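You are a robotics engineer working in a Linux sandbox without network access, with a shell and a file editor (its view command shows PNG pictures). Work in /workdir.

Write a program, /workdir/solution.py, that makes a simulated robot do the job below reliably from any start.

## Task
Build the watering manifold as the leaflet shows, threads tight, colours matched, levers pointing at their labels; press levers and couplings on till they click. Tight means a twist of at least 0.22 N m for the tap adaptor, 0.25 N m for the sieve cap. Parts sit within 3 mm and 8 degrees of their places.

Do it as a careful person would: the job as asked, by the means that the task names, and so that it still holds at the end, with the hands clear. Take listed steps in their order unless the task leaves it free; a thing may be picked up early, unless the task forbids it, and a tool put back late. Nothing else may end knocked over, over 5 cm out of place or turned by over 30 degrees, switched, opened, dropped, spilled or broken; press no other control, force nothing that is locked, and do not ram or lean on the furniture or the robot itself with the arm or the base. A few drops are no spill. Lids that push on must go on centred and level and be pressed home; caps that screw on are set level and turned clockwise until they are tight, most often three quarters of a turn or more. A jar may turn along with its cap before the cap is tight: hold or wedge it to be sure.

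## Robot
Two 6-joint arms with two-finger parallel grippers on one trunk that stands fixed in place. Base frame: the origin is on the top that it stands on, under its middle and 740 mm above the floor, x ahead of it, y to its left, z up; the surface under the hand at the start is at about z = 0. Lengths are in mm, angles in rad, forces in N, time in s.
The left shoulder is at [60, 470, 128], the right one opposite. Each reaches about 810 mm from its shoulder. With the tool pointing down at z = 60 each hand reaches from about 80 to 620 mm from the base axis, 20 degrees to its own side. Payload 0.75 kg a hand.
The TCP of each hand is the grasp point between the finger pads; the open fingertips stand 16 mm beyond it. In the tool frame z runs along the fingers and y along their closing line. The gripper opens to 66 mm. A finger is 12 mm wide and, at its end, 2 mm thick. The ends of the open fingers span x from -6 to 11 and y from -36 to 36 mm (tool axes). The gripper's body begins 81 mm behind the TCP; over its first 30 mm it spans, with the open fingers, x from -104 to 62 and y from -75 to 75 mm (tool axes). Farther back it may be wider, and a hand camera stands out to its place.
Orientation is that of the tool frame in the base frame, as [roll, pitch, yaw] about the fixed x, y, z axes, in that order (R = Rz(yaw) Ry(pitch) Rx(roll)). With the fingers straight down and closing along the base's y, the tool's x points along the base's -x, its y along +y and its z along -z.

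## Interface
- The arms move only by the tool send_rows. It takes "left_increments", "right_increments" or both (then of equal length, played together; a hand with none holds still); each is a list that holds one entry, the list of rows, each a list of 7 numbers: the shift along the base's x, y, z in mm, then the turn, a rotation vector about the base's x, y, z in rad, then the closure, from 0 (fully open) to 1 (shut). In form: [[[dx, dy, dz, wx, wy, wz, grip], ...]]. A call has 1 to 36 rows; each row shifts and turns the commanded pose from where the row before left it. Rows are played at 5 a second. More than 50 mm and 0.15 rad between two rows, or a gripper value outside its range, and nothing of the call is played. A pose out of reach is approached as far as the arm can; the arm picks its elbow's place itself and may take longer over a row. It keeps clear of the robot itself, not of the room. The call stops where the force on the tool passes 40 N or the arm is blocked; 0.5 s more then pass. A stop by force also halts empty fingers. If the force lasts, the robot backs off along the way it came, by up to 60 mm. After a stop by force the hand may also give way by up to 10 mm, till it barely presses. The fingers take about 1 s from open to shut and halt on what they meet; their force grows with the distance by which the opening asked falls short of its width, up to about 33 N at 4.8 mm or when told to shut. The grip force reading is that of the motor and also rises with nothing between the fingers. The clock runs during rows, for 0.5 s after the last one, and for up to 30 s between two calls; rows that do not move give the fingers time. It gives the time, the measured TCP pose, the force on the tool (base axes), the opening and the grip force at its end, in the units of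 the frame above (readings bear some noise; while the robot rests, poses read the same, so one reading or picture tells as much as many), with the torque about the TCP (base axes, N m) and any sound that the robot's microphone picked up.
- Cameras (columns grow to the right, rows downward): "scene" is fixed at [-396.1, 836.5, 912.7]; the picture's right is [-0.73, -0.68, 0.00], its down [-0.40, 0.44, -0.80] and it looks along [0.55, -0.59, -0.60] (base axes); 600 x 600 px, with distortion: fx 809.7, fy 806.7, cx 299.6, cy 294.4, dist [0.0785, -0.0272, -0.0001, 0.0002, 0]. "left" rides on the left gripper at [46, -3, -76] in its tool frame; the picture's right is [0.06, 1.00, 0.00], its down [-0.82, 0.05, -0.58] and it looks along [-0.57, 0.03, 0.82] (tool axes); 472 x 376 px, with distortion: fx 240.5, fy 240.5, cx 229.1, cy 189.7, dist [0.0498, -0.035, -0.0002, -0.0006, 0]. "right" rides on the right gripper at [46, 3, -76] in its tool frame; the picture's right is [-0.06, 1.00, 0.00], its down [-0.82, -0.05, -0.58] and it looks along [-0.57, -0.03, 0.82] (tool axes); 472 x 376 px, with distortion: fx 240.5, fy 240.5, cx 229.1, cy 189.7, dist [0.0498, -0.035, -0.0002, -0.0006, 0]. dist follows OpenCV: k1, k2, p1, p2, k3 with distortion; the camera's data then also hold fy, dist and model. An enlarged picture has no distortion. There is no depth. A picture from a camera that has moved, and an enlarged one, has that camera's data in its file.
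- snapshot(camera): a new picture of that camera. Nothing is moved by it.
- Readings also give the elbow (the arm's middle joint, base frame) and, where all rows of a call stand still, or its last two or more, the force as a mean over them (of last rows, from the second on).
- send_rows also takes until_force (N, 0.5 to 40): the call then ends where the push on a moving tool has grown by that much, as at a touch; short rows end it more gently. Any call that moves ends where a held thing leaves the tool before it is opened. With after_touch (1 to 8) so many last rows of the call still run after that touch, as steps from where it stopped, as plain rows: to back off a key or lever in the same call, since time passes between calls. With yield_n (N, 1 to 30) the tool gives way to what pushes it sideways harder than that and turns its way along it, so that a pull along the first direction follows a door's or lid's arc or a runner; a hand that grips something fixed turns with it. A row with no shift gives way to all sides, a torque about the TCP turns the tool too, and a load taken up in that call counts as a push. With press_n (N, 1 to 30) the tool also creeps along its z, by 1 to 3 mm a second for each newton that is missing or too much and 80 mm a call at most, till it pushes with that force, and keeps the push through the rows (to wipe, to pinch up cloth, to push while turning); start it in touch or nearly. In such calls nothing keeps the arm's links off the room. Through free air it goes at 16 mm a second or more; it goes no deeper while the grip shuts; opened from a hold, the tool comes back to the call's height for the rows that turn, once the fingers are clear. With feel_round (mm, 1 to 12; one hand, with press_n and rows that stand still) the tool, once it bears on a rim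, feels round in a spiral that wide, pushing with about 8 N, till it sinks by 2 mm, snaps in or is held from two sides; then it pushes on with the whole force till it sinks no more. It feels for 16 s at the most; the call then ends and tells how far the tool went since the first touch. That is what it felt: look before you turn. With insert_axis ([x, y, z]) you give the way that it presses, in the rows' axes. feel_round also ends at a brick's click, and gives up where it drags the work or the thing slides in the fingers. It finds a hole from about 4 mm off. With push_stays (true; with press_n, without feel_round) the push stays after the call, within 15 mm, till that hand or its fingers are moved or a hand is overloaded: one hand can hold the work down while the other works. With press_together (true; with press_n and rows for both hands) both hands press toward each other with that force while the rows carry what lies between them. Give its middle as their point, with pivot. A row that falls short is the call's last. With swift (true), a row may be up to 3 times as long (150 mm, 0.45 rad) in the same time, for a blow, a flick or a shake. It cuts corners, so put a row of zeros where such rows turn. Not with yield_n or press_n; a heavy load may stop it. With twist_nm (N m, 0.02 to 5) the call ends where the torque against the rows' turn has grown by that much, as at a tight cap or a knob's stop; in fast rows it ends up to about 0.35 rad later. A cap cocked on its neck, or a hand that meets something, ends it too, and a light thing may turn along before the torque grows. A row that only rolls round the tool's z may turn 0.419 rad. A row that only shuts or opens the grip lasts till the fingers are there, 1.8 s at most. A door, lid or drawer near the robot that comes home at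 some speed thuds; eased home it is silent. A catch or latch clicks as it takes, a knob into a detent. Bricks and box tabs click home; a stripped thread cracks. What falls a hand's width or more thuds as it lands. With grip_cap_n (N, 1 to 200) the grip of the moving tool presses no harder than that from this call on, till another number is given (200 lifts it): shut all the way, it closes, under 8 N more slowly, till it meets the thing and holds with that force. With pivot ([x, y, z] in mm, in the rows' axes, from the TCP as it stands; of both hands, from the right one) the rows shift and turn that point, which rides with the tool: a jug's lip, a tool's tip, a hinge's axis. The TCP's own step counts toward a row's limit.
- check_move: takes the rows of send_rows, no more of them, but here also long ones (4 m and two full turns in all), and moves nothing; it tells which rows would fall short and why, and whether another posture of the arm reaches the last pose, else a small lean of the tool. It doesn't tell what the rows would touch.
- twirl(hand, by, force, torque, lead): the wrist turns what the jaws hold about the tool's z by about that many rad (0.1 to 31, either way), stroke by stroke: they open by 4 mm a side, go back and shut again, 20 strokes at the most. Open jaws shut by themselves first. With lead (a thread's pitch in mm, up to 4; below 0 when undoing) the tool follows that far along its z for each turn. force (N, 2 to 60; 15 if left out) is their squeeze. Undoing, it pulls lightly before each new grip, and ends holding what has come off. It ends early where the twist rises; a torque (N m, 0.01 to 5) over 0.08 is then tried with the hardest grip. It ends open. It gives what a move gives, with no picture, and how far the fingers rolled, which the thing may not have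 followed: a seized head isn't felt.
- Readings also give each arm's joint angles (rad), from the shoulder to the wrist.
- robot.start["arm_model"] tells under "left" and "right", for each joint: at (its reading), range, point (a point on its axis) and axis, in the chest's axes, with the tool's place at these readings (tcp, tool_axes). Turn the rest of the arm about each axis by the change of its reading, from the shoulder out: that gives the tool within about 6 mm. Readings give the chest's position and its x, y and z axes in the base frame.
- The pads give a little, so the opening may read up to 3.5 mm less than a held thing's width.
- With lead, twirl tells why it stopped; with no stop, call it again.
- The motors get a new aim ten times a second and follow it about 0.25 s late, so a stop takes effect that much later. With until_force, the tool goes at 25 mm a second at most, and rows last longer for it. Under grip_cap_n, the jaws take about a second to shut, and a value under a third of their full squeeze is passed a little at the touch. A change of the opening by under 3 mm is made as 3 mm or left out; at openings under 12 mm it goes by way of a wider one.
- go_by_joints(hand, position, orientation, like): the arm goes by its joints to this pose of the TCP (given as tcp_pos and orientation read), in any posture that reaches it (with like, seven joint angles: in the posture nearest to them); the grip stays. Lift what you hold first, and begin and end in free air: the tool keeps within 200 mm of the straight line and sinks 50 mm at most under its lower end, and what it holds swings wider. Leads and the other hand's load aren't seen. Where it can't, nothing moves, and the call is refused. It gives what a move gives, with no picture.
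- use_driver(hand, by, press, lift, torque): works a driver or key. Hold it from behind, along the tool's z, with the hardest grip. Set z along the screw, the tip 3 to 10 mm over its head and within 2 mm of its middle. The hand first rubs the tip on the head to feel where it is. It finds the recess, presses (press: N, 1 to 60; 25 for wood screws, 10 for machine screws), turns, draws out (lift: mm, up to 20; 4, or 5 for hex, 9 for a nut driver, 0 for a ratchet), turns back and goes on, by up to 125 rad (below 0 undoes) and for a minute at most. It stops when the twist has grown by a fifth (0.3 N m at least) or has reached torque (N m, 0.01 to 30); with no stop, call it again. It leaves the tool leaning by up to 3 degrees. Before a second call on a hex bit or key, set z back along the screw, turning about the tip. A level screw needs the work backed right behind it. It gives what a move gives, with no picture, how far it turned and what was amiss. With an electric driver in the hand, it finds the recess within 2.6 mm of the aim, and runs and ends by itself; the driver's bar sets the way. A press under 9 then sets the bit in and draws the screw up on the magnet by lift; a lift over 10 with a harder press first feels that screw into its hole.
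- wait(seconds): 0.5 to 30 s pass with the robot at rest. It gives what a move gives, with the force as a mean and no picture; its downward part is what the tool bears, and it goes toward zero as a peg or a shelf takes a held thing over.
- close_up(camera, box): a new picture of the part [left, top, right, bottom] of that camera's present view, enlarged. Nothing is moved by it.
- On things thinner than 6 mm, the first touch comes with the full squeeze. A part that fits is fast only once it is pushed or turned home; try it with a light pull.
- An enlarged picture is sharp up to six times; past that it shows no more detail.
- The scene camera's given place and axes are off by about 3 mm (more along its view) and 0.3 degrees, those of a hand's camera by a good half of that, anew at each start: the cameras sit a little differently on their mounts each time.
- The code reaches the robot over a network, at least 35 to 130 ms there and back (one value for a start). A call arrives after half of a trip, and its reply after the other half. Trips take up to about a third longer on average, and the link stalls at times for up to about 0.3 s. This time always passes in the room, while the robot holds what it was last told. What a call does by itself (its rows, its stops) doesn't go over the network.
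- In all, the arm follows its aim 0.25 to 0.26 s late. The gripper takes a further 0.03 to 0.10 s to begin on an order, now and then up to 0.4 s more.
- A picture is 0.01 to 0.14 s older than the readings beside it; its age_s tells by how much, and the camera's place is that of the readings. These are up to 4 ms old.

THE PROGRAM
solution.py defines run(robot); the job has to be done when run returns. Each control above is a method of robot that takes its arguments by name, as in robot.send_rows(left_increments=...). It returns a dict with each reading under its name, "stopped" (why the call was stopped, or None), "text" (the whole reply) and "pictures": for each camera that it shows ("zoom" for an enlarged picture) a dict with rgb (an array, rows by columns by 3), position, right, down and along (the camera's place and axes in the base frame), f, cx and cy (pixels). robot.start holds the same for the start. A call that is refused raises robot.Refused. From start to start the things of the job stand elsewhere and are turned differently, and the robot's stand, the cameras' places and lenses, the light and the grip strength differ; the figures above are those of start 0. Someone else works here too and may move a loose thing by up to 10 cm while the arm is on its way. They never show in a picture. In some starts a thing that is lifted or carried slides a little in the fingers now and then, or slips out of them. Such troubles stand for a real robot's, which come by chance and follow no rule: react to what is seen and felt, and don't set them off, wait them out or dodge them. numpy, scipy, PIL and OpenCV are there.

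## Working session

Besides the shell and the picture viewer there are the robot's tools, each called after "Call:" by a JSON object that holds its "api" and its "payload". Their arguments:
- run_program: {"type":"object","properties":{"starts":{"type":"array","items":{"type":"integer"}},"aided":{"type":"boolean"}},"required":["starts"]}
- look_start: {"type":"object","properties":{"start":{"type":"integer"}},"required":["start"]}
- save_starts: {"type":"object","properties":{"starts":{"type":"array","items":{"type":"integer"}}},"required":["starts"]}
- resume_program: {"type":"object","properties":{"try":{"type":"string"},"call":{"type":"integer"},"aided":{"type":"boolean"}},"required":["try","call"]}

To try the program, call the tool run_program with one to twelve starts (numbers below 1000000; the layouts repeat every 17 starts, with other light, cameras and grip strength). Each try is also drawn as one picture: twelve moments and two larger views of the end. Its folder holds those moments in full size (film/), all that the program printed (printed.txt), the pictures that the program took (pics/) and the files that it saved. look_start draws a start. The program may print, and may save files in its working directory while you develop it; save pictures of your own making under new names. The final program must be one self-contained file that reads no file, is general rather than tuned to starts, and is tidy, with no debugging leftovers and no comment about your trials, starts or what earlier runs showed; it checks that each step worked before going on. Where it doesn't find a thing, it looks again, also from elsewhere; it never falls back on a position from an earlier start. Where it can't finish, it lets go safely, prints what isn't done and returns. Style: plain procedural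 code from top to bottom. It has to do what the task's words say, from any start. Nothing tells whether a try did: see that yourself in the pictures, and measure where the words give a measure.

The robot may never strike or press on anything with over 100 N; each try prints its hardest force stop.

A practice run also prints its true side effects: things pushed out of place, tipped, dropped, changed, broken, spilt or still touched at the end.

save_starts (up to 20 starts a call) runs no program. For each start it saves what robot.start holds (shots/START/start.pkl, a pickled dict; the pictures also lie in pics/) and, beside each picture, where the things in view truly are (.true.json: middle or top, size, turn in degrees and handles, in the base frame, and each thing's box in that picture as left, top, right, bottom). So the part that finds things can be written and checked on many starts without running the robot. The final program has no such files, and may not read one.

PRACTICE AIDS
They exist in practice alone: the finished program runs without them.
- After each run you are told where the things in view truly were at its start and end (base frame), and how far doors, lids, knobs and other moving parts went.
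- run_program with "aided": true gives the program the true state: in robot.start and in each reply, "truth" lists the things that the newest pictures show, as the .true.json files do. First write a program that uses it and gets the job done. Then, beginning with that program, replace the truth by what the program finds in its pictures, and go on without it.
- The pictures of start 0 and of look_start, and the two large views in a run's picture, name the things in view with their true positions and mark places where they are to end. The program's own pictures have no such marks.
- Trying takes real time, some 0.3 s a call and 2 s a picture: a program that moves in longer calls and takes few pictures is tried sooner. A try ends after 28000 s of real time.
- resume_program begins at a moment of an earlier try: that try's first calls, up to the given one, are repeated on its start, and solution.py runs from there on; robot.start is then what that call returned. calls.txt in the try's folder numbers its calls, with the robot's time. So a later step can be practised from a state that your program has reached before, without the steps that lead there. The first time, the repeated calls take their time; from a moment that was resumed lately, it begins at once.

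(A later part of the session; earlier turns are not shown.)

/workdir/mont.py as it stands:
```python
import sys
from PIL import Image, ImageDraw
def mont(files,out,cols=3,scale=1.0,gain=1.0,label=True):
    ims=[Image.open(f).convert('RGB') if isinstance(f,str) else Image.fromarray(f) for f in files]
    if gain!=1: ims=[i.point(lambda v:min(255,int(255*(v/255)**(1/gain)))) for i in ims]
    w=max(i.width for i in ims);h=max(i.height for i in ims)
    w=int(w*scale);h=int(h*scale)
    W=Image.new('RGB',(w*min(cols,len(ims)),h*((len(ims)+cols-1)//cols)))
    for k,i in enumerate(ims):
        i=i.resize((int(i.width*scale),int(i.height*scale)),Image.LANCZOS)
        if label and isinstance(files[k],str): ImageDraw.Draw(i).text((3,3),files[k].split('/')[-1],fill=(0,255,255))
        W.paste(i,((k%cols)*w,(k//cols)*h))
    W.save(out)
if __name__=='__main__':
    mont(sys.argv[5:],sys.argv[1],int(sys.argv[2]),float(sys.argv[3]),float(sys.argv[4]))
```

Call:
{"api": "run_program", "payload": {"starts": [0,1,4,5,7,9]}}

```text
start 0: the program ran to its end; ended at 58 s after 63 calls; force stops 0; side effects: none; picture: runs/004_start0/film.png
truly, at the start (base frame, mm): check valve middle [208.0, -115.0, 12.0], turned -118.0 degrees; check valve middle [193.0, 93.0, 12.0], turned -173.0 degrees; check valve middle [432.0, 262.0, 12.0], turned 110.0 degrees; check valve middle [432.0, 36.0, 12.0], turned -167.0 degrees; mesh sieve middle [377.0, 409.0, 23.0], turned 146.0 degrees; tap adaptor middle [210.0, -54.0, 22.0], turned 45.0 degrees; red hose coupling middle [428.0, -88.0, 15.0], turned 149.0 degrees; red tap lever middle [479.0, -344.0, 8.0], turned 122.0 degrees; tap adaptor middle [430.0, 190.0, 22.0], turned 44.0 degrees; yellow hose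 coupling middle [279.0, -493.0, 15.0], turned -122.0 degrees; yellow tap lever middle [393.0, -309.0, 8.0], turned -52.0 degrees; tap adaptor middle [597.0, 255.0, 22.0], turned 50.0 degrees; blue hose coupling middle [456.0, -257.0, 15.0], turned -100.0 degrees; blue tap lever middle [436.0, -497.0, 8.0], turned 25.0 degrees; tap adaptor middle [196.0, 397.0, 22.0], turned 156.0 degrees; orange hose coupling middle [447.0, -163.0, 15.0], turned 153.0 degrees
truly, at the end (base frame, mm): check valve middle [208.0, -115.0, 12.0], turned -118.0 degrees; check valve middle [193.0, 93.0, 12.0], turned -173.0 degrees; check valve middle [432.0, 262.0, 12.0], turned 110.0 degrees; check valve middle [432.0, 36.0, 12.0], turned -167.0 degrees; mesh sieve middle [377.0, 409.0, 23.0], turned 146.0 degrees; tap adaptor middle [210.0, -54.0, 22.0], turned 45.0 degrees; red hose coupling middle [428.0, -88.0, 15.0], turned 149.0 degrees; red tap lever middle [479.0, -344.0, 8.0], turned 122.0 degrees; tap adaptor middle [430.0, 190.0, 22.0], turned 44.0 degrees; yellow hose coupling middle [279.0, -493.0, 15.0], turned -122.0 degrees; yellow tap lever middle [393.0, -309.0, 8.0], turned -52.0 degrees; tap adaptor middle [597.0, 255.0, 22.0], turned 50.0 degrees; blue hose coupling middle [456.0, -257.0, 15.0], turned -100.0 degrees; blue tap lever middle [436.0, -497.0, 8.0], turned 25.0 degrees; tap adaptor middle [196.0, 397.0, 22.0], turned 156.0 degrees; orange hose coupling middle [447.0, -163.0, 15.0], turned 153.0 degrees
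[351.89098554 -96.27399822  30.        ]

start 1: the program ran to its end; ended at 59 s after 63 calls; force stops 0; side effects: none; picture: runs/004_start1/film.png
truly, at the start (base frame, mm): check valve middle [369.0, 229.0, 12.0], turned -31.0 degrees; check valve middle [192.0, 24.0, 12.0], turned -163.0 degrees; check valve middle [455.0, 404.0, 12.0], turned -57.0 degrees; check valve middle [281.0, 317.0, 12.0], turned 11.0 degrees; mesh sieve middle [142.0, 64.0, 23.0], turned -137.0 degrees; tap adaptor middle [467.0, 264.0, 22.0], turned 161.0 degrees; red hose coupling middle [439.0, -212.0, 15.0], turned -65.0 degrees; red tap lever middle [160.0, -338.0, 8.0], turned -75.0 degrees; tap adaptor middle [170.0, 374.0, 22.0], turned 11.0 degrees; yellow hose coupling middle [140.0, -267.0, 15.0], turned -31.0 degrees; yellow tap lever middle [410.0, -281.0, 8.0], turned -79.0 degrees; tap adaptor middle [123.0, 181.0, 22.0], turned 40.0 degrees; blue hose coupling middle [283.0, -514.0, 15.0], turned -81.0 degrees; blue tap lever middle [433.0, -493.0, 8.0], turned -170.0 degrees; tap adaptor middle [434.0, -106.0, 22.0], turned -96.0 degrees; orange hose coupling middle [360.0, -355.0, 15.0], turned -174.0 degrees
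truly, at the end (base frame, mm): check valve middle [369.0, 229.0, 12.0], turned -31.0 degrees; check valve middle [192.0, 24.0, 12.0], turned -163.0 degrees; check valve middle [455.0, 404.0, 12.0], turned -57.0 degrees; check valve middle [281.0, 317.0, 12.0], turned 11.0 degrees; mesh sieve middle [142.0, 64.0, 23.0], turned -137.0 degrees; tap adaptor middle [467.0, 264.0, 22.0], turned 161.0 degrees; red hose coupling middle [439.0, -212.0, 15.0], turned -65.0 degrees; red tap lever middle [160.0, -338.0, 8.0], turned -75.0 degrees; tap adaptor middle [170.0, 374.0, 22.0], turned 11.0 degrees; yellow hose coupling middle [140.0, -267.0, 15.0], turned -31.0 degrees; yellow tap lever middle [410.0, -281.0, 8.0], turned -79.0 degrees; tap adaptor middle [123.0, 181.0, 22.0], turned 40.0 degrees; blue hose coupling middle [283.0, -514.0, 15.0], turned -81.0 degrees; blue tap lever middle [433.0, -493.0, 8.0], turned -170.0 degrees; tap adaptor middle [434.0, -106.0, 22.0], turned -96.0 degrees; orange hose coupling middle [360.0, -355.0, 15.0], turned -174.0 degrees
[352.29135862 -55.22676886  30.        ]

start 4: the program ran to its end; ended at 64 s after 63 calls; force stops 0; side effects: none; picture: runs/004_start4/film.png
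truly, at the start (base frame, mm): check valve middle [261.0, 228.0, 12.0], turned -57.0 degrees; check valve middle [141.0, 261.0, 12.0], turned -3.0 degrees; check valve middle [263.0, 325.0, 12.0], turned 95.0 degrees; check valve middle [443.0, 398.0, 12.0], turned 73.0 degrees; mesh sieve middle [377.0, 147.0, 23.0], turned -155.0 degrees; tap adaptor middle [178.0, 369.0, 22.0], turned -166.0 degrees; red hose coupling middle [384.0, -397.0, 15.0], turned -173.0 degrees; red tap lever middle [284.0, -451.0, 8.0], turned 54.0 degrees; tap adaptor middle [339.0, 278.0, 22.0], turned -43.0 degrees; yellow hose coupling middle [85.0, -252.0, 15.0], turned 8.0 degrees; yellow tap lever middle [248.0, -375.0, 8.0], turned 10.0 degrees; tap adaptor middle [130.0, 195.0, 22.0], turned 139.0 degrees; blue hose coupling middle [322.0, -330.0, 15.0], turned -67.0 degrees; blue tap lever middle [315.0, -552.0, 8.0], turned 116.0 degrees; tap adaptor middle [478.0, 159.0, 22.0], turned 140.0 degrees; orange hose coupling middle [160.0, -115.0, 15.0], turned -82.0 degrees
truly, at the end (base frame, mm): check valve middle [261.0, 228.0, 12.0], turned -57.0 degrees; check valve middle [141.0, 261.0, 12.0], turned -3.0 degrees; check valve middle [263.0, 325.0, 12.0], turned 95.0 degrees; check valve middle [443.0, 398.0, 12.0], turned 73.0 degrees; mesh sieve middle [377.0, 147.0, 23.0], turned -155.0 degrees; tap adaptor middle [178.0, 369.0, 22.0], turned -166.0 degrees; red hose coupling middle [384.0, -397.0, 15.0], turned -173.0 degrees; red tap lever middle [284.0, -451.0, 8.0], turned 54.0 degrees; tap adaptor middle [339.0, 278.0, 22.0], turned -43.0 degrees; yellow hose coupling middle [85.0, -252.0, 15.0], turned 8.0 degrees; yellow tap lever middle [248.0, -375.0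, 8.0], turned 10.0 degrees; tap adaptor middle [130.0, 195.0, 22.0], turned 139.0 degrees; blue hose coupling middle [322.0, -330.0, 15.0], turned -67.0 degrees; blue tap lever middle [315.0, -552.0, 8.0], turned 116.0 degrees; tap adaptor middle [478.0, 159.0, 22.0], turned 140.0 degrees; orange hose coupling middle [160.0, -115.0, 15.0], turned -82.0 degrees
[314.82225856 -15.77600463  30.        ]

start 5: the program ran to its end; ended at 57 s after 63 calls; force stops 0; side effects: none; picture: runs/004_start5/film.png
truly, at the start (base frame, mm): check valve middle [159.0, 172.0, 12.0], turned -58.0 degrees; check valve middle [234.0, 383.0, 12.0], turned -148.0 degrees; check valve middle [161.0, 219.0, 12.0], turned 137.0 degrees; check valve middle [160.0, 332.0, 12.0], turned 154.0 degrees; tap adaptor middle [135.0, 79.0, 22.0], turned 147.0 degrees; red hose coupling middle [383.0, -275.0, 15.0], turned -2.0 degrees; red tap lever middle [340.0, -190.0, 8.0], turned 60.0 degrees; tap adaptor middle [454.0, 140.0, 22.0], turned -113.0 degrees; yellow hose coupling middle [212.0, -127.0, 15.0], turned -32.0 degrees; yellow tap lever middle [144.0, -147.0, 8.0], turned -52.0 degrees; tap adaptor middle [294.0, 504.0, 22.0], turned 34.0 degrees; blue hose coupling middle [377.0, -378.0, 15.0], turned -5.0 degrees; blue tap lever middle [204.0, -430.0, 8.0], turned 87.0 degrees; tap adaptor middle [549.0, 326.0, 22.0], turned 35.0 degrees; orange hose coupling middle [187.0, -29.0, 15.0], turned -92.0 degrees; orange tap lever middle [169.0, -255.0, 8.0], turned 147.0 degrees
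truly, at the end (base frame, mm): check valve middle [159.0, 172.0, 12.0], turned -58.0 degrees; check valve middle [234.0, 383.0, 12.0], turned -148.0 degrees; check valve middle [161.0, 219.0, 12.0], turned 137.0 degrees; check valve middle [160.0, 332.0, 12.0], turned 154.0 degrees; mesh sieve middle [461.0, 349.0, 23.0], turned -82.0 degrees; tap adaptor middle [135.0, 79.0, 22.0], turned 147.0 degrees; red hose coupling middle [383.0, -275.0, 15.0], turned -2.0 degrees; red tap lever middle [340.0, -190.0, 8.0], turned 60.0 degrees; tap adaptor middle [454.0, 140.0, 22.0], turned -113.0 degrees; yellow hose coupling middle [212.0, -127.0, 15.0], turned -32.0 degrees; yellow tap lever middle [144.0, -147.0, 8.0], turned -52.0 degrees; tap adaptor middle [294.0, 504.0, 22.0], turned 34.0 degrees; blue hose coupling middle [377.0, -378.0, 15.0], turned -5.0 degrees; blue tap lever middle [204.0, -430.0, 8.0], turned 87.0 degrees; tap adaptor middle [549.0, 326.0, 22.0], turned 35.0 degrees; orange hose coupling middle [187.0, -29.0, 15.0], turned -92.0 degrees
[353.57508352  38.78737686  30.        ]

start 7: the program ran to its end; ended at 58 s after 63 calls; force stops 0; side effects: none; picture: runs/004_start7/film.png
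truly, at the start (base frame, mm): check valve middle [101.0, 299.0, 12.0], turned 38.0 degrees; check valve middle [-4.0, 323.0, 12.0], turned -83.0 degrees; check valve middle [145.0, 362.0, 12.0], turned -108.0 degrees; check valve middle [298.0, 545.0, 12.0], turned -72.0 degrees; mesh sieve middle [329.0, 601.0, 23.0], turned -97.0 degrees; tap adaptor middle [100.0, 215.0, 22.0], turned -29.0 degrees; red hose coupling middle [466.0, -205.0, 15.0], turned 5.0 degrees; red tap lever middle [143.0, -271.0, 8.0], turned -24.0 degrees; tap adaptor middle [188.0, 580.0, 22.0], turned -55.0 degrees; yellow hose coupling middle [140.0, -346.0, 15.0], turned -153.0 degrees; yellow tap lever middle [137.0, -82.0, 8.0], turned -146.0 degrees; tap adaptor middle [204.0, 388.0, 22.0], turned 96.0 degrees; blue hose coupling middle [118.0, 61.0, 15.0], turned 97.0 degrees; blue tap lever middle [237.0, -245.0, 8.0], turned 135.0 degrees; tap adaptor middle [380.0, -13.0, 22.0], turned 112.0 degrees; orange hose coupling middle [106.0, -156.0, 15.0], turned -24.0 degrees
truly, at the end (base frame, mm): check valve middle [101.0, 299.0, 12.0], turned 38.0 degrees; check valve middle [-4.0, 323.0, 12.0], turned -83.0 degrees; check valve middle [145.0, 362.0, 12.0], turned -108.0 degrees; check valve middle [298.0, 545.0, 12.0], turned -72.0 degrees; mesh sieve middle [329.0, 601.0, 23.0], turned -97.0 degrees; tap adaptor middle [100.0, 215.0, 22.0], turned -29.0 degrees; red hose coupling middle [466.0, -205.0, 15.0], turned 5.0 degrees; red tap lever middle [143.0, -271.0, 8.0], turned -24.0 degrees; tap adaptor middle [188.0, 580.0, 22.0], turned -55.0 degrees; yellow hose coupling middle [140.0, -346.0, 15.0], turned -153.0 degrees; yellow tap lever middle [137.0, -82.0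, 8.0], turned -146.0 degrees; tap adaptor middle [204.0, 388.0, 22.0], turned 96.0 degrees; blue hose coupling middle [118.0, 61.0, 15.0], turned 97.0 degrees; blue tap lever middle [237.0, -245.0, 8.0], turned 135.0 degrees; tap adaptor middle [380.0, -13.0, 22.0], turned 112.0 degrees; orange hose coupling middle [106.0, -156.0, 15.0], turned -24.0 degrees
[308.95926604  89.71984092  30.        ]

start 9: the program ran to its end; ended at 55 s after 63 calls; force stops 0; side effects: none; picture: runs/004_start9/film.png
truly, at the start (base frame, mm): check valve middle [469.0, 238.0, 12.0], turned -24.0 degrees; check valve middle [455.0, 78.0, 12.0], turned 117.0 degrees; check valve middle [199.0, 314.0, 12.0], turned -160.0 degrees; check valve middle [143.0, 130.0, 12.0], turned -177.0 degrees; mesh sieve middle [386.0, 325.0, 23.0], turned 149.0 degrees; tap adaptor middle [360.0, 218.0, 22.0], turned 35.0 degrees; red hose coupling middle [268.0, -484.0, 15.0], turned -81.0 degrees; red tap lever middle [429.0, -309.0, 8.0], turned 133.0 degrees; tap adaptor middle [567.0, 347.0, 22.0], turned -94.0 degrees; yellow hose coupling middle [339.0, -331.0, 15.0], turned 25.0 degrees; yellow tap lever middle [445.0, -104.0, 8.0], turned -104.0 degrees; tap adaptor middle [209.0, 182.0, 22.0], turned 112.0 degrees; blue hose coupling middle [215.0, -23.0, 15.0], turned -125.0 degrees; blue tap lever middle [338.0, -409.0, 8.0], turned -3.0 degrees; tap adaptor middle [93.0, 311.0, 22.0], turned 26.0 degrees; orange hose coupling middle [193.0, -109.0, 15.0], turned -108.0 degrees
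truly, at the end (base frame, mm): check valve middle [469.0, 238.0, 12.0], turned -24.0 degrees; check valve middle [455.0, 78.0, 12.0], turned 117.0 degrees; check valve middle [199.0, 314.0, 12.0], turned -160.0 degrees; check valve middle [143.0, 130.0, 12.0], turned -177.0 degrees; mesh sieve middle [386.0, 325.0, 23.0], turned 149.0 degrees; tap adaptor middle [360.0, 218.0, 22.0], turned 35.0 degrees; red hose coupling middle [268.0, -484.0, 15.0], turned -81.0 degrees; red tap lever middle [429.0, -309.0, 8.0], turned 133.0 degrees; tap adaptor middle [567.0, 347.0, 22.0], turned -94.0 degrees; yellow hose coupling middle [339.0, -331.0, 15.0], turned 25.0 degrees; yellow tap lever middle [445.0, -104.0, 8.0], turned -104.0 degrees; tap adaptor middle [209.0, 182.0, 22.0], turned 112.0 degrees; blue hose coupling middle [215.0, -23.0, 15.0], turned -125.0 degrees; blue tap lever middle [338.0, -409.0, 8.0], turned -3.0 degrees; tap adaptor middle [93.0, 311.0, 22.0], turned 26.0 degrees; orange hose coupling middle [193.0, -109.0, 15.0], turned -108.0 degrees
[358.13699156 -72.83694766  30.        ]
```

```bash
cd /workdir; ls runs; df -h . | tail -1; du -sh runs
```

```text
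002_start9
003_start9
004_start0
004_start1
004_start4
004_start5
004_start7
004_start9
/dev/vda        252G  1.6G   80G   2% /
193M	runs
```

```bash
cd /workdir; python3 mont.py v/a.png 3 1 1.2 runs/004_start0/p0004.png runs/004_start4/p0004.png runs/004_start9/p0004.png; python3 mont.py v/b.png 4 0.9 1.1 runs/004_start0/p00{15,17,19,21,23,25,31,33}.png
```

```text
(no output)
```

View /workdir/v/a.png

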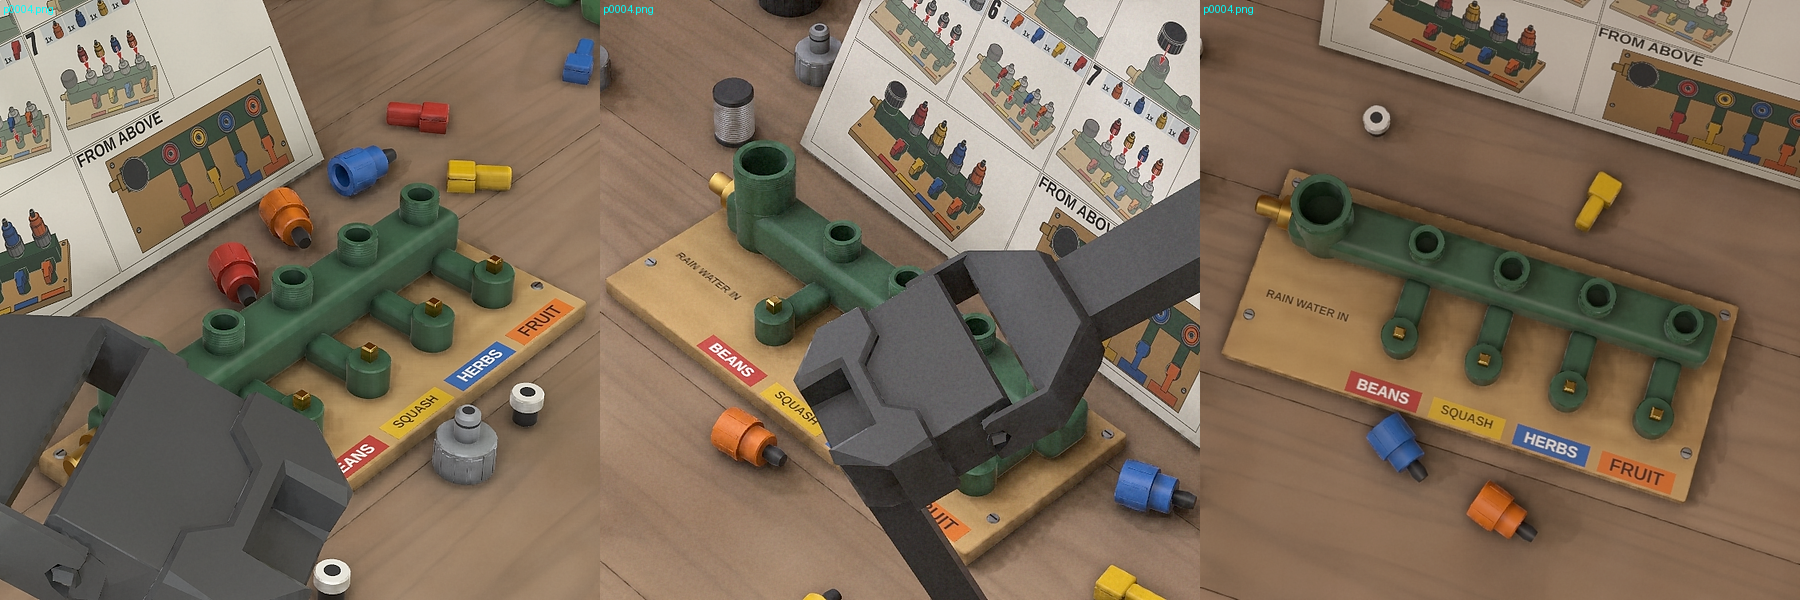

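View /workdir/v/b.png

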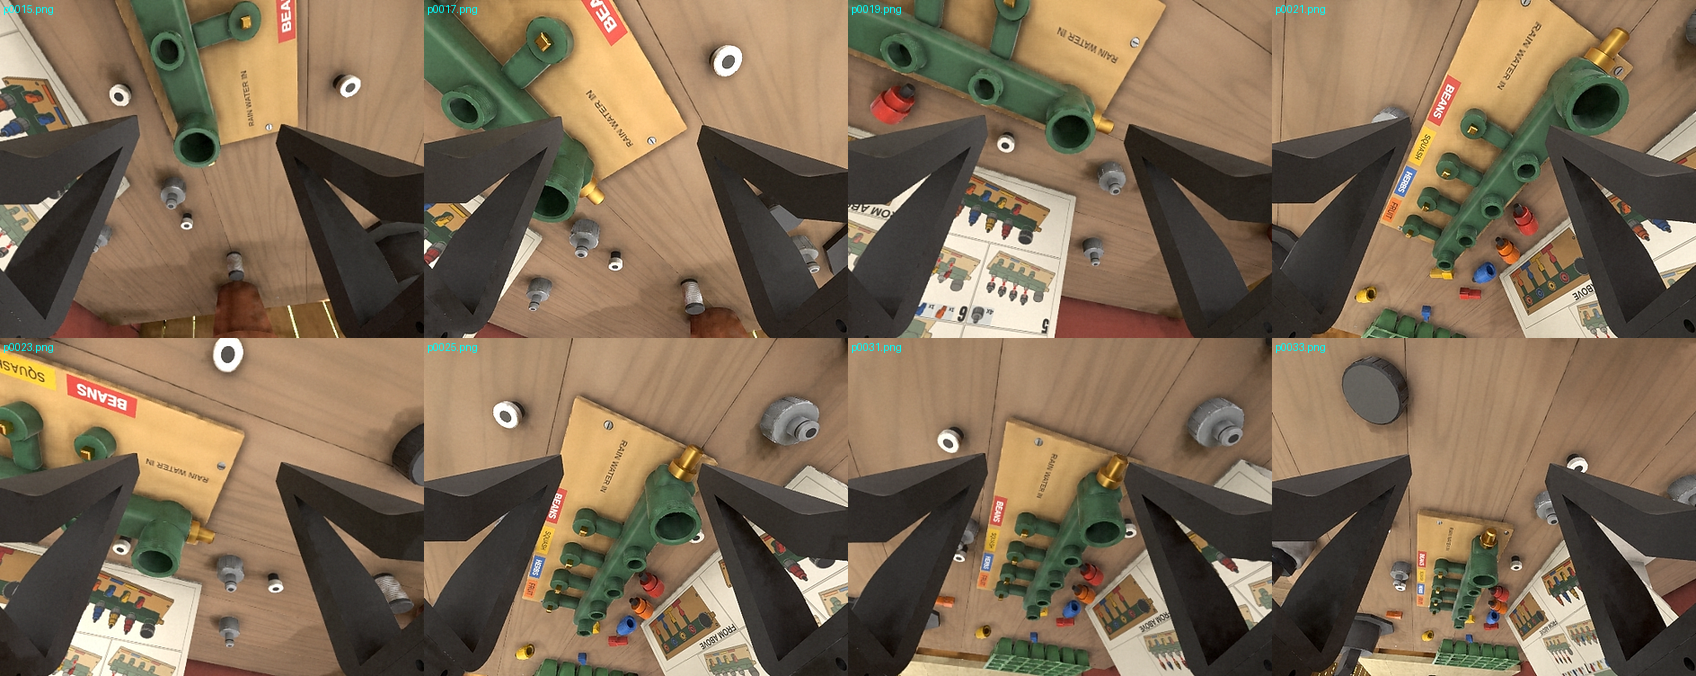

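```bash
cd /workdir; cat > dev.py <<'E'
import numpy as np, pickle, cv2
from scipy.spatial.transform import Rotation as Ro
from scipy.optimize import least_squares
np.set_printoptions(precision=3,suppress=True,linewidth=170)
def load(d): return pickle.load(open(d+'/log.pkl','rb'))
def pic(d,log,i):
    c,p=list(log[i][2]['pictures'].items())[0]; p=dict(p); p['rgb']=cv2.imread(f'{d}/p{i:04d}.png')[:,:,::-1].copy(); return p
def proj(p,P):
    Q=(np.asarray(P,float)-p['position'])@np.array([p['right'],p['down'],p['along']]).T
    x=Q[...,0]/Q[...,2];y=Q[...,1]/Q[...,2]
    if 'dist' in p:
        k=p['dist'];r=x*x+y*y;s=1+k[0]*r+k[1]*r*r
        x,y=x*s+2*k[2]*x*y+k[3]*(r+2*x*x),y*s+k[2]*(r+2*y*y)+2*k[3]*x*y
    return np.stack([x*p['f']+p['cx'],y*p.get('fy',p['f'])+p['cy']],-1)
E
cat > g1.py <<'E'
from dev import *
obs={9:dict(big=(120,201),o0=(226,241),o1=(311,268),o2=(397,295),o3=(484,321),s0=(199,331),s1=(284,358),s2=(369,385),s3=(456,412),BL=(91,168),BR=(537,306),FR=(486,499),FL=(23,354),sBL=(97,182),sBR=(524,314),sFR=(486,453),sFL=(49,314),l0=(183,392),l1=(267,418),l2=(351,445),l3=(437,472),r0=(152,371),r1=(222,393),r2=(214,412),r3=(145,391)),
0:dict(o0=(222,323),o1=(291,279),o2=(357,237),o3=(419,197),s0=(301,396),s1=(369,347),s2=(434,302),s3=(495,260),FR=(585,296),sFR=(537,286),sBL=(61,454),l3=(538,323),l2=(478,366),l1=(416,412)),
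4:dict(big=(164,161),o0=(243,235),s0=(174,300),FL=(7,275),FR=(363,552),BR=(526,430),sFL=(50,262),sFR=(394,518),sBR=(507,434),l0=(131,361))}
names='pitch bigy bigz oz sx sz bz xb xf yl yr sxb sxf syl syr lx lw lh'.split()
x0=[60,160,80,55,-60,40,10,30,-110,190,-120,20,-80,180,-110,-100,24,8]
def model(g):
    m={'big':(0,g['bigy'],g['bigz'])}
    for i in range(4):
        y=(1.5-i)*g['pitch'];m[f'o{i}']=(0,y,g['oz']);m[f's{i}']=(g['sx'],y,g['sz']);m[f'l{i}']=(g['lx'],y,g['bz'])
    y=1.5*g['pitch']
    for n,(a,b) in dict(r0=(1,1),r1=(1,-1),r2=(-1,-1),r3=(-1,1)).items(): m[n]=(g['lx']+a*g['lh'],y+b*g['lw'],g['bz'])
    for n in ['BL','BR','FL','FR']:
        m[n]=(g['xb' if n[0]=='B' else 'xf'],g['yl' if n[1]=='L' else 'yr'],g['bz'])
        m['s'+n]=(g['sxb' if n[0]=='B' else 'sxf'],g['syl' if n[1]=='L' else 'syr'],g['bz']+1)
    return m
pics={s:pic(f'runs/004_start{s}',load(f'runs/004_start{s}'),4) for s in obs}
def res(x):
    m=model(dict(zip(names,x)));r=[]
    for j,s in enumerate(obs):
        t=x[len(names)+3*j:][:3]
        for n,uv in obs[s].items():
            r+=list(proj(pics[s],Ro.from_euler('z',t[2]).apply(m[n])+[t[0],t[1],0])-uv)
    return r+[(x[6]-10)*2]
s=least_squares(res,x0+[350,-100,0]*3)
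print(dict(zip(names,s.x.round(1))),s.x[len(names):],np.std(s.fun))
E
python3 g1.py
```

```text
{'pitch': np.float64(65.1), 'bigy': np.float64(179.0), 'bigz': np.float64(78.7), 'oz': np.float64(61.2), 'sx': np.float64(-65.8), 'sz': np.float64(40.7), 'bz': np.float64(10.0), 'xb': np.float64(39.7), 'xf': np.float64(-114.5), 'yl': np.float64(221.7), 'yr': np.float64(-137.4), 'sxb': np.float64(29.0), 'sxf': np.float64(-81.3), 'syl': np.float64(212.9), 'syr': np.float64(-129.5), 'lx': np.float64(-106.1), 'lw': np.float64(27.2), 'lh': np.float64(7.9)} [ 364.218  -97.492    0.001  357.813  -92.679   -0.002  311.816 -129.972   -0.001] 0.9119129859088315
```

```bash
cd /workdir; cat > g2.py <<'E'
from dev import *
from mont import mont
G=dict(pitch=65,bigy=179,bigz=79,bigro=21,bigri=16.5,oz=61,oro=13,ori=8.5,sx=-66,sz=41,sh=3.5,dz=33,dr=14,bz=10,lx=-106,lw=27.5,lh=8,xb=40,xf=-115,yl=222,yr=-137.5,sxb=29,sxf=-81,syl=213,syr=-129.5,sr=4)
def circ(c,r,n):
    a=(np.arange(n)+.5)/n*2*np.pi
    return np.c_[c[0]+r*np.cos(a),c[1]+r*np.sin(a),0*a+c[2]],np.c_[-np.sin(a),np.cos(a),0*a]
def rect(c,hx,hy,nx,ny):
    P=[];T=[]
    for s in (-1,1):
        for t in ((np.arange(ny)+.5)/ny*2-1)*.85: P.append([c[0]+s*hx,c[1]+t*hy,c[2]]);T.append([0,s,0])
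        for t in ((np.arange(nx)+.5)/nx*2-1)*.85: P.append([c[0]+t*hx,c[1]+s*hy,c[2]]);T.append([-s,0,0])
    return np.array(P),np.array(T,float)
def model(g):
    E=[('bigo',circ((0,g['bigy'],g['bigz']),g['bigro'],32)),('bigi',circ((0,g['bigy'],g['bigz']),g['bigri'],32))]
    for i in range(4):
        y=(1.5-i)*g['pitch']
        E+=[('oo',circ((0,y,g['oz']),g['oro'],20)),('oi',circ((0,y,g['oz']),g['ori'],20)),('d',circ((g['sx'],y,g['dz']),g['dr'],24)),('l',rect((g['lx'],y,g['bz']),g['lh'],g['lw'],4,10))]
    for a in ('sxb','sxf'):
        for b in ('syl','syr'): E+=[('s',circ((g[a],g[b],g['bz']+.5),g['sr'],10))]
    return np.vstack([e[1][0] for e in E]),np.vstack([e[1][1] for e in E]),sum([[e[0]]*len(e[1][0]) for e in E],[])
def moved(p,x):
    q=dict(p);R=Ro.from_rotvec(x[3:]).as_matrix()
    q['position']=p['position']+x[:3]
    for k in('right','down','along'): q[k]=R@p[k]
    return q
def tobf(p,t):
    q=dict(p);R=Ro.from_euler('z',-t[2]).as_matrix()
    q['position']=R@(p['position']-[t[0],t[1],0])
    for k in('right','down','along'): q[k]=R@p[k]
    return q
def prep(p,s=.8):
    p['lab']=cv2.GaussianBlur(np.log(p['rgb'].astype(np.float32)+12),(0,0),s)
    im=cv2.GaussianBlur(p['rgb'].astype(np.float32),(0,0),1.5)
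    p['chroma']=np.log(im+4)
def search(p,P,T,rng):
    u=proj(p,P);t=proj(p,P+T*.2)-u;t/=np.linalg.norm(t,axis=1)[:,None];n=np.c_[t[:,1],-t[:,0]]
    s=np.arange(-rng,rng+.01,.5)
    prof=0
    for o in(-1.5,0,1.5):
        xy=(u[:,None]+n[:,None]*s[None,:,None]+t[:,None]*o).astype(np.float32)
        prof=prof+cv2.remap(p['lab'],xy[...,0],xy[...,1],cv2.INTER_LINEAR)/3
    g=np.linalg.norm(prof[:,2:]-prof[:,:-2],axis=2);s=s[1:-1]
    k=np.argmax(g*np.exp(-.5*(s/rng*1.2)**2),1);i=np.arange(len(k));kk=np.clip(k,1,len(s)-2)
    a,b,c=g[i,kk-1],g[i,kk],g[i,kk+1]
    off=s[kk]+.5*np.clip(.5*(a-c)/np.minimum(a-2*b+c,-1e-6),-1,1)
    H,W=p['rgb'].shape[:2]
    ok=(k==kk)&(b>.03)&(u[:,0]>rng+2)&(u[:,0]<W-rng-3)&(u[:,1]>rng+2)&(u[:,1]<H-rng-3)&((P-p['position'])@p['along']>10)
    if 'free' in p: ok&=p['free'][np.clip(u[:,1].astype(int),0,H-1),np.clip(u[:,0].astype(int),0,W-1)]
    return u+n*off[:,None],n,ok
def fit(p,P,T,rngs,sig=(30,.3)):
    x=np.zeros(6)
    for rng in rngs:
        q,n,ok=search(moved(p,x),P,T,rng)
        f=lambda x:np.r_[((proj(moved(p,x),P[ok])-q[ok])*n[ok]).sum(1),x[:3]/sig[0],x[3:]/sig[1]]
        s=least_squares(f,x,loss='cauchy',f_scale=max(.4,rng/6),x_scale=[1,1,1,.005,.005,.005]);x=s.x
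    return moved(p,x),(abs(s.fun[:-6])<.7).sum(),ok.sum()
def draw(p,P):
    im=p['rgb'].copy()
    for u in proj(p,P[(P-p['position'])@p['along']>10]):
        if abs(u).max()<2000: cv2.circle(im,(int(u[0]*8),int(u[1]*8)),6,(255,0,255),-1,cv2.LINE_AA,3)
    return im
def coarse(p,g):
    c=p['chroma'];a=c[...,0]-c[...,1];b=c[...,2]-c[...,1]
    cls=[a<-.12,(a>.8)&(b>-.45),(b<-.85)&(a<.4)&(a>0),(b>.25)&(a<-.1),(a>.45)&(b<-.6)]
    pts=[[(x,y,50) for x in(-12,0,12) for y in range(-110,200,10)]+[(0+15*np.cos(t),179+15*np.sin(t),79) for t in range(6)]+[(x,(1.5-i)*65,28) for x in range(-74,-20,6) for i in range(4)]]
    for i in range(4): pts.append([(g['lx']+x,(1.5-i)*65+y,10) for x in(-4,4) for y in range(-22,23,4)])
    x=np.zeros(6)
    from scipy.optimize import minimize
    for sg in(12,6,3):
        M=[cv2.GaussianBlur(m.astype(np.float32),(0,0),sg) for m in cls]
        u=[proj(moved(p,x),q) for q in pts];H,W=a.shape
        vis=[(v[:,0]>5)&(v[:,0]<W-5)&(v[:,1]>5)&(v[:,1]<H-5)&p['free'][np.clip(v[:,1].astype(int),0,H-1),np.clip(v[:,0].astype(int),0,W-1)] for v in u]
        def f(y):
            q=moved(p,y*[10,10,10,.03,.03,.03]);s=0
            for m,P,k in zip(M,pts,vis):
                if k.any():
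                    v=proj(q,np.array(P)[k]).astype(np.float32);s+=cv2.remap(m,v[None,:,0],v[None,:,1],cv2.INTER_LINEAR,borderMode=cv2.BORDER_REPLICATE).sum()
            return -s+1.5*(y[:3]@y[:3])+.3*(y[3:]@y[3:])
        x=minimize(f,x/[10,10,10,.03,.03,.03],method='Powell',options=dict(xtol=.02,ftol=1e-3)).x*[10,10,10,.03,.03,.03]
    return moved(p,x)
if __name__=='__main__':
    B={9:(364.2,-97.5,0),0:(357.8,-92.7,0),4:(311.8,-130,0)}
    P,T,N=model(G);out=[];ims=[]
    for s in B:
        d=f'runs/004_start{s}';log=load(d)
        for i,l in enumerate(log):
            if i==4 or (i>13 and l[2]['pictures']):
                p=tobf(pic(d,log,i),B[s]);prep(p);p['id']=(s,i)
                if i>4:
                    p['free']=cv2.erode((cv2.morphologyEx((p['rgb'].max(2)<85).astype(np.uint8)*(np.ptp(cv2.blur(p['rgb'],(5,5)),axis=2)<14).astype(np.uint8),cv2.MORPH_OPEN,np.ones((11,11)))==0).astype(np.uint8),np.ones((9,9)))>0
                    p=coarse(p,G)
                q,a,b=fit(p,P,T,[6,4,3,2],sig=(30,.3) if i>4 else(1,.002))
                print(s,i,a,b);q['score']=a/max(b,1);q['n']=a;out.append(q)
                if s==9 and len(ims)<8 and i>4: ims.append(draw(q,P))
    pickle.dump(out,open('g2.pkl','wb'))
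    mont(ims,'v/a.png',4,1)
E
time python3 g2.py | tr '\n' ';'
```

```text
9 4 330 436;9 15 51 117;9 17 42 51;9 19 29 57;9 21 26 36;9 23 58 133;9 25 22 35;9 27 104 187;9 29 53 101;9 31 193 404;9 33 205 384;9 35 204 397;9 37 198 388;9 40 158 263;9 42 137 259;9 44 74 133;9 46 100 191;9 48 133 273;9 50 100 171;9 52 151 282;9 54 178 333;9 56 219 388;9 58 230 328;9 60 219 390;9 62 172 328;0 4 242 367;0 15 67 94;0 17 62 95;0 19 55 115;0 21 189 333;0 23 77 128;0 25 192 355;0 27 105 220;0 29 59 104;0 31 175 335;0 33 221 387;0 35 189 356;0 37 227 395;0 40 104 179;0 42 162 269;0 44 179 343;0 46 161 306;0 48 151 283;0 50 136 227;0 52 99 200;0 54 164 256;0 56 150 314;0 58 189 409;0 60 179 325;0 62 225 398;4 4 212 325;4 15 51 114;4 17 103 178;4 19 35 76;4 21 55 83;4 23 32 61;4 25 77 136;4 27 30 61;4 29 32 65;4 31 196 392;4 33 237 420;4 35 233 400;4 37 229 401;4 40 72 131;4 42 55 83;4 44 109 188;4 46 190 340;4 48 28 45;4 50 55 115;4 52 61 109;4 54 118 172;4 56 242 334;4 58 278 400;4 60 216 351;4 62 214 360;
real	0m15.817s
user	0m14.530s
sys	0m1.253s
```

View /workdir/v/a.png

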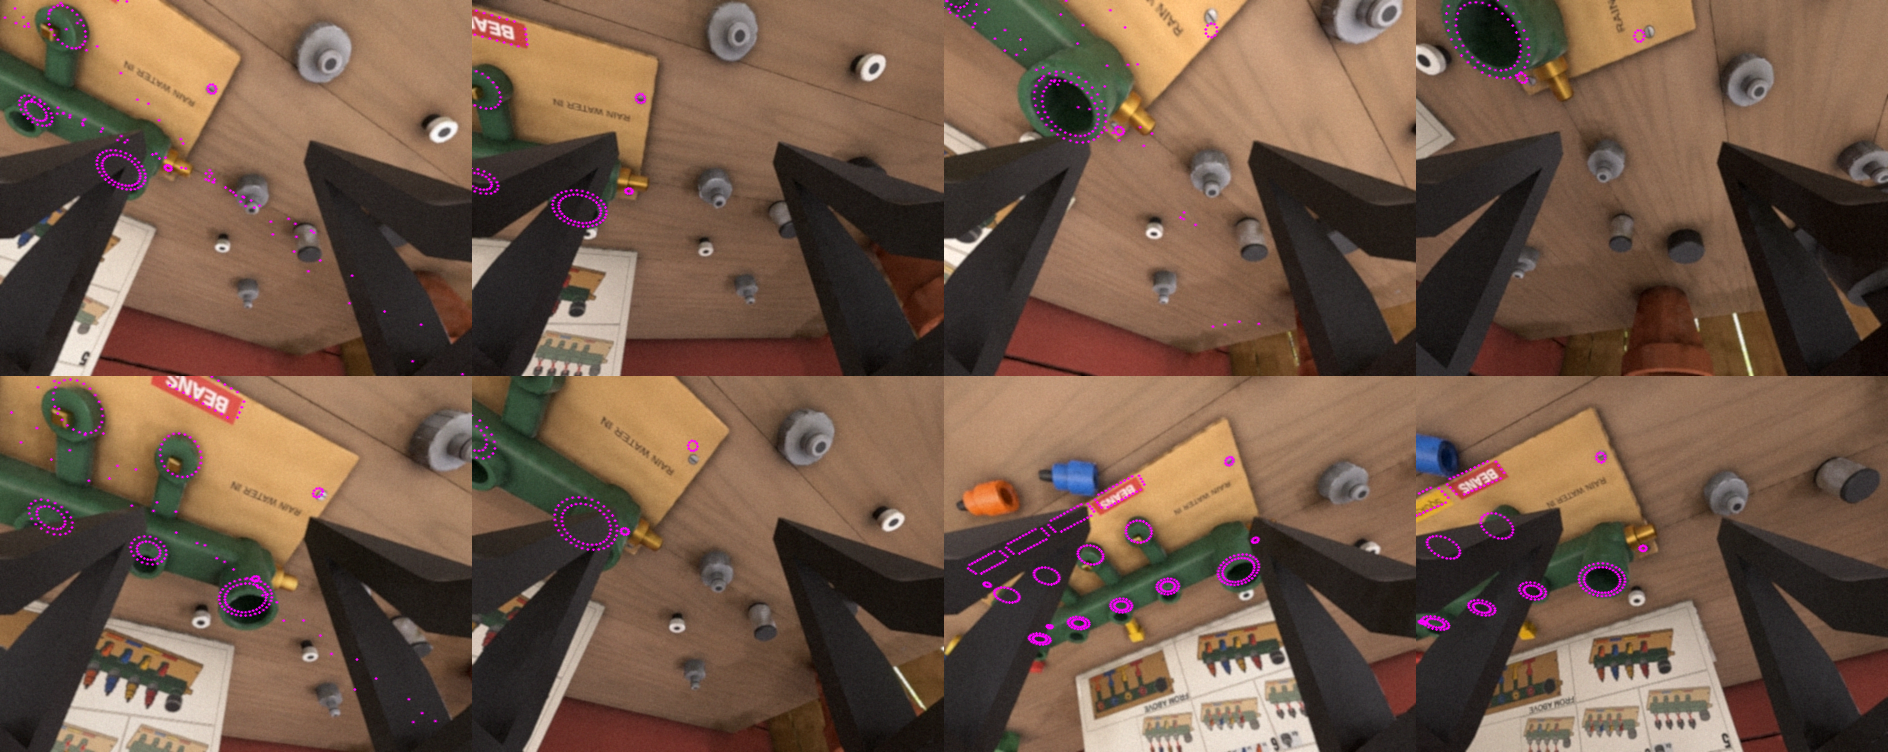

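```bash
cd /workdir; cat > g3.py <<'E'
from g2 import *
B={9:(364.2,-97.5,0),0:(357.8,-92.7,0),4:(311.8,-130,0)}
def findb(p):
    c=p['chroma'];a=c[...,0]-c[...,1];b=c[...,2]-c[...,1]
    cls=[a<-.12,(a>.8)&(b>-.45),(b<-.85)&(a<.4)&(a>0),(b>.25)&(a<-.1),(a>.45)&(b<-.6)]
    pts=[[(x,y,50) for x in(-12,0,12) for y in range(-110,200,10)]+[(x,(1.5-i)*65,28) for x in range(-74,-20,6) for i in range(4)]]
    for i in range(4): pts.append([(-106+x,(1.5-i)*65+y,10) for x in(-4,4) for y in range(-22,23,4)])
    X,Y=np.meshgrid(np.arange(280,400,2.),np.arange(-200,150,2.));S=0
    for m,P in zip(cls,pts):
        m=cv2.GaussianBlur(m.astype(np.float32),(0,0),2)
        for q in P:
            v=proj(p,np.stack([X+q[0],Y+q[1],0*X+q[2]],-1)).astype(np.float32);S=S+cv2.remap(m,v[...,0],v[...,1],cv2.INTER_LINEAR)
    k=S.argmax();return X.flat[k],Y.flat[k],0
S=[0,1,4,5,7,9];pics={}
for s in S:
    d=f'runs/004_start{s}';log=load(d);p=pic(d,log,4);prep(p,1.2);pics[s]=p
    if s not in B: B[s]=findb(p)
names=[k for k in G if k not in('sz','sh')]
x=np.r_[[G[k] for k in names],np.concatenate([list(B[s])+[0]*6 for s in S])];n=len(names)
def cam(x,j):
    t=x[n+9*j:][:9];return tobf(moved(pics[S[j]],t[3:]*[1,1,1,.001,.001,.001]),t[:3]*[1,1,.001])
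for rng in[10,8,6,5,4,3,3,2,2]:
    P,T,N=model({**G,**dict(zip(names,x))});O=[search(cam(x,j),P,T,rng) for j in range(len(S))]
    def f(x):
        P,T,N=model({**G,**dict(zip(names,x))})
        return np.concatenate([((proj(cam(x,j),P[ok])-q[ok])*m[ok]).sum(1) for j,(q,m,ok) in enumerate(O)]+[x[n+9*j+3:][:6]/[3,3,3,4,4,4]*.5 for j in range(len(S))]+[[(x[names.index('bz')]-10)*.3]])
    s=least_squares(f,x,loss='cauchy',f_scale=max(.4,rng/5),max_nfev=15);x=s.x
    print(rng,np.mean(abs(s.fun)<.7))
g={k:round(float(v),2) for k,v in zip(names,x)};print(g);print(x[n:].reshape(-1,9))
P,T,N=model({**G,**g})
mont([draw(cam(x,j),P) for j in range(6)],'v/a.png',3,1)
E
time python3 g3.py
```

```text
10 0.5069955817378498
8 0.6978939724037764
6 0.7440671778021175
5 0.7769174041297935
4 0.8058252427184466
3 0.832708177044261
3 0.8340823970037453
2 0.8629154078549849
2 0.8637561159202107
{'pitch': 65.27, 'bigy': 178.13, 'bigz': 80.12, 'bigro': 16.2, 'bigri': 16.2, 'oz': 63.35, 'oro': 8.37, 'ori': 8.37, 'sx': -65.44, 'dz': 31.24, 'dr': 13.79, 'bz': 10.14, 'lx': -106.81, 'lw': 28.08, 'lh': 6.21, 'xb': 37470400807880.03, 'xf': 5854292255940.33, 'yl': 34048541366791.2, 'yr': -15253144338358.45, 'sxb': 29.26, 'sxf': -78.08, 'syl': 212.76, 'syr': -129.63, 'sr': 2.92}
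[[ 357.287  -94.515   -0.755   -0.       0.001   -4.995   -3.23    -1.402   -0.002]
 [ 360.462  -96.347   -1.93    -0.       0.002    2.431    0.869   -2.029   -0.001]
 [ 309.924 -131.212   -0.36    -0.001   -0.001   -0.795   -0.007    0.113   -0.001]
 [ 360.548    3.687   -3.208   -0.001    0.001    0.708   -3.218   -0.75    -0.001]
 [ 310.976   61.872    6.199   -0.      -0.      -6.545    0.323    0.496    0.   ]
 [ 362.93   -94.591   -1.973   -0.      -0.       0.117    2.709    0.232    0.001]]
real	0m10.778s
user	0m18.421s
sys	0m0.076s
```

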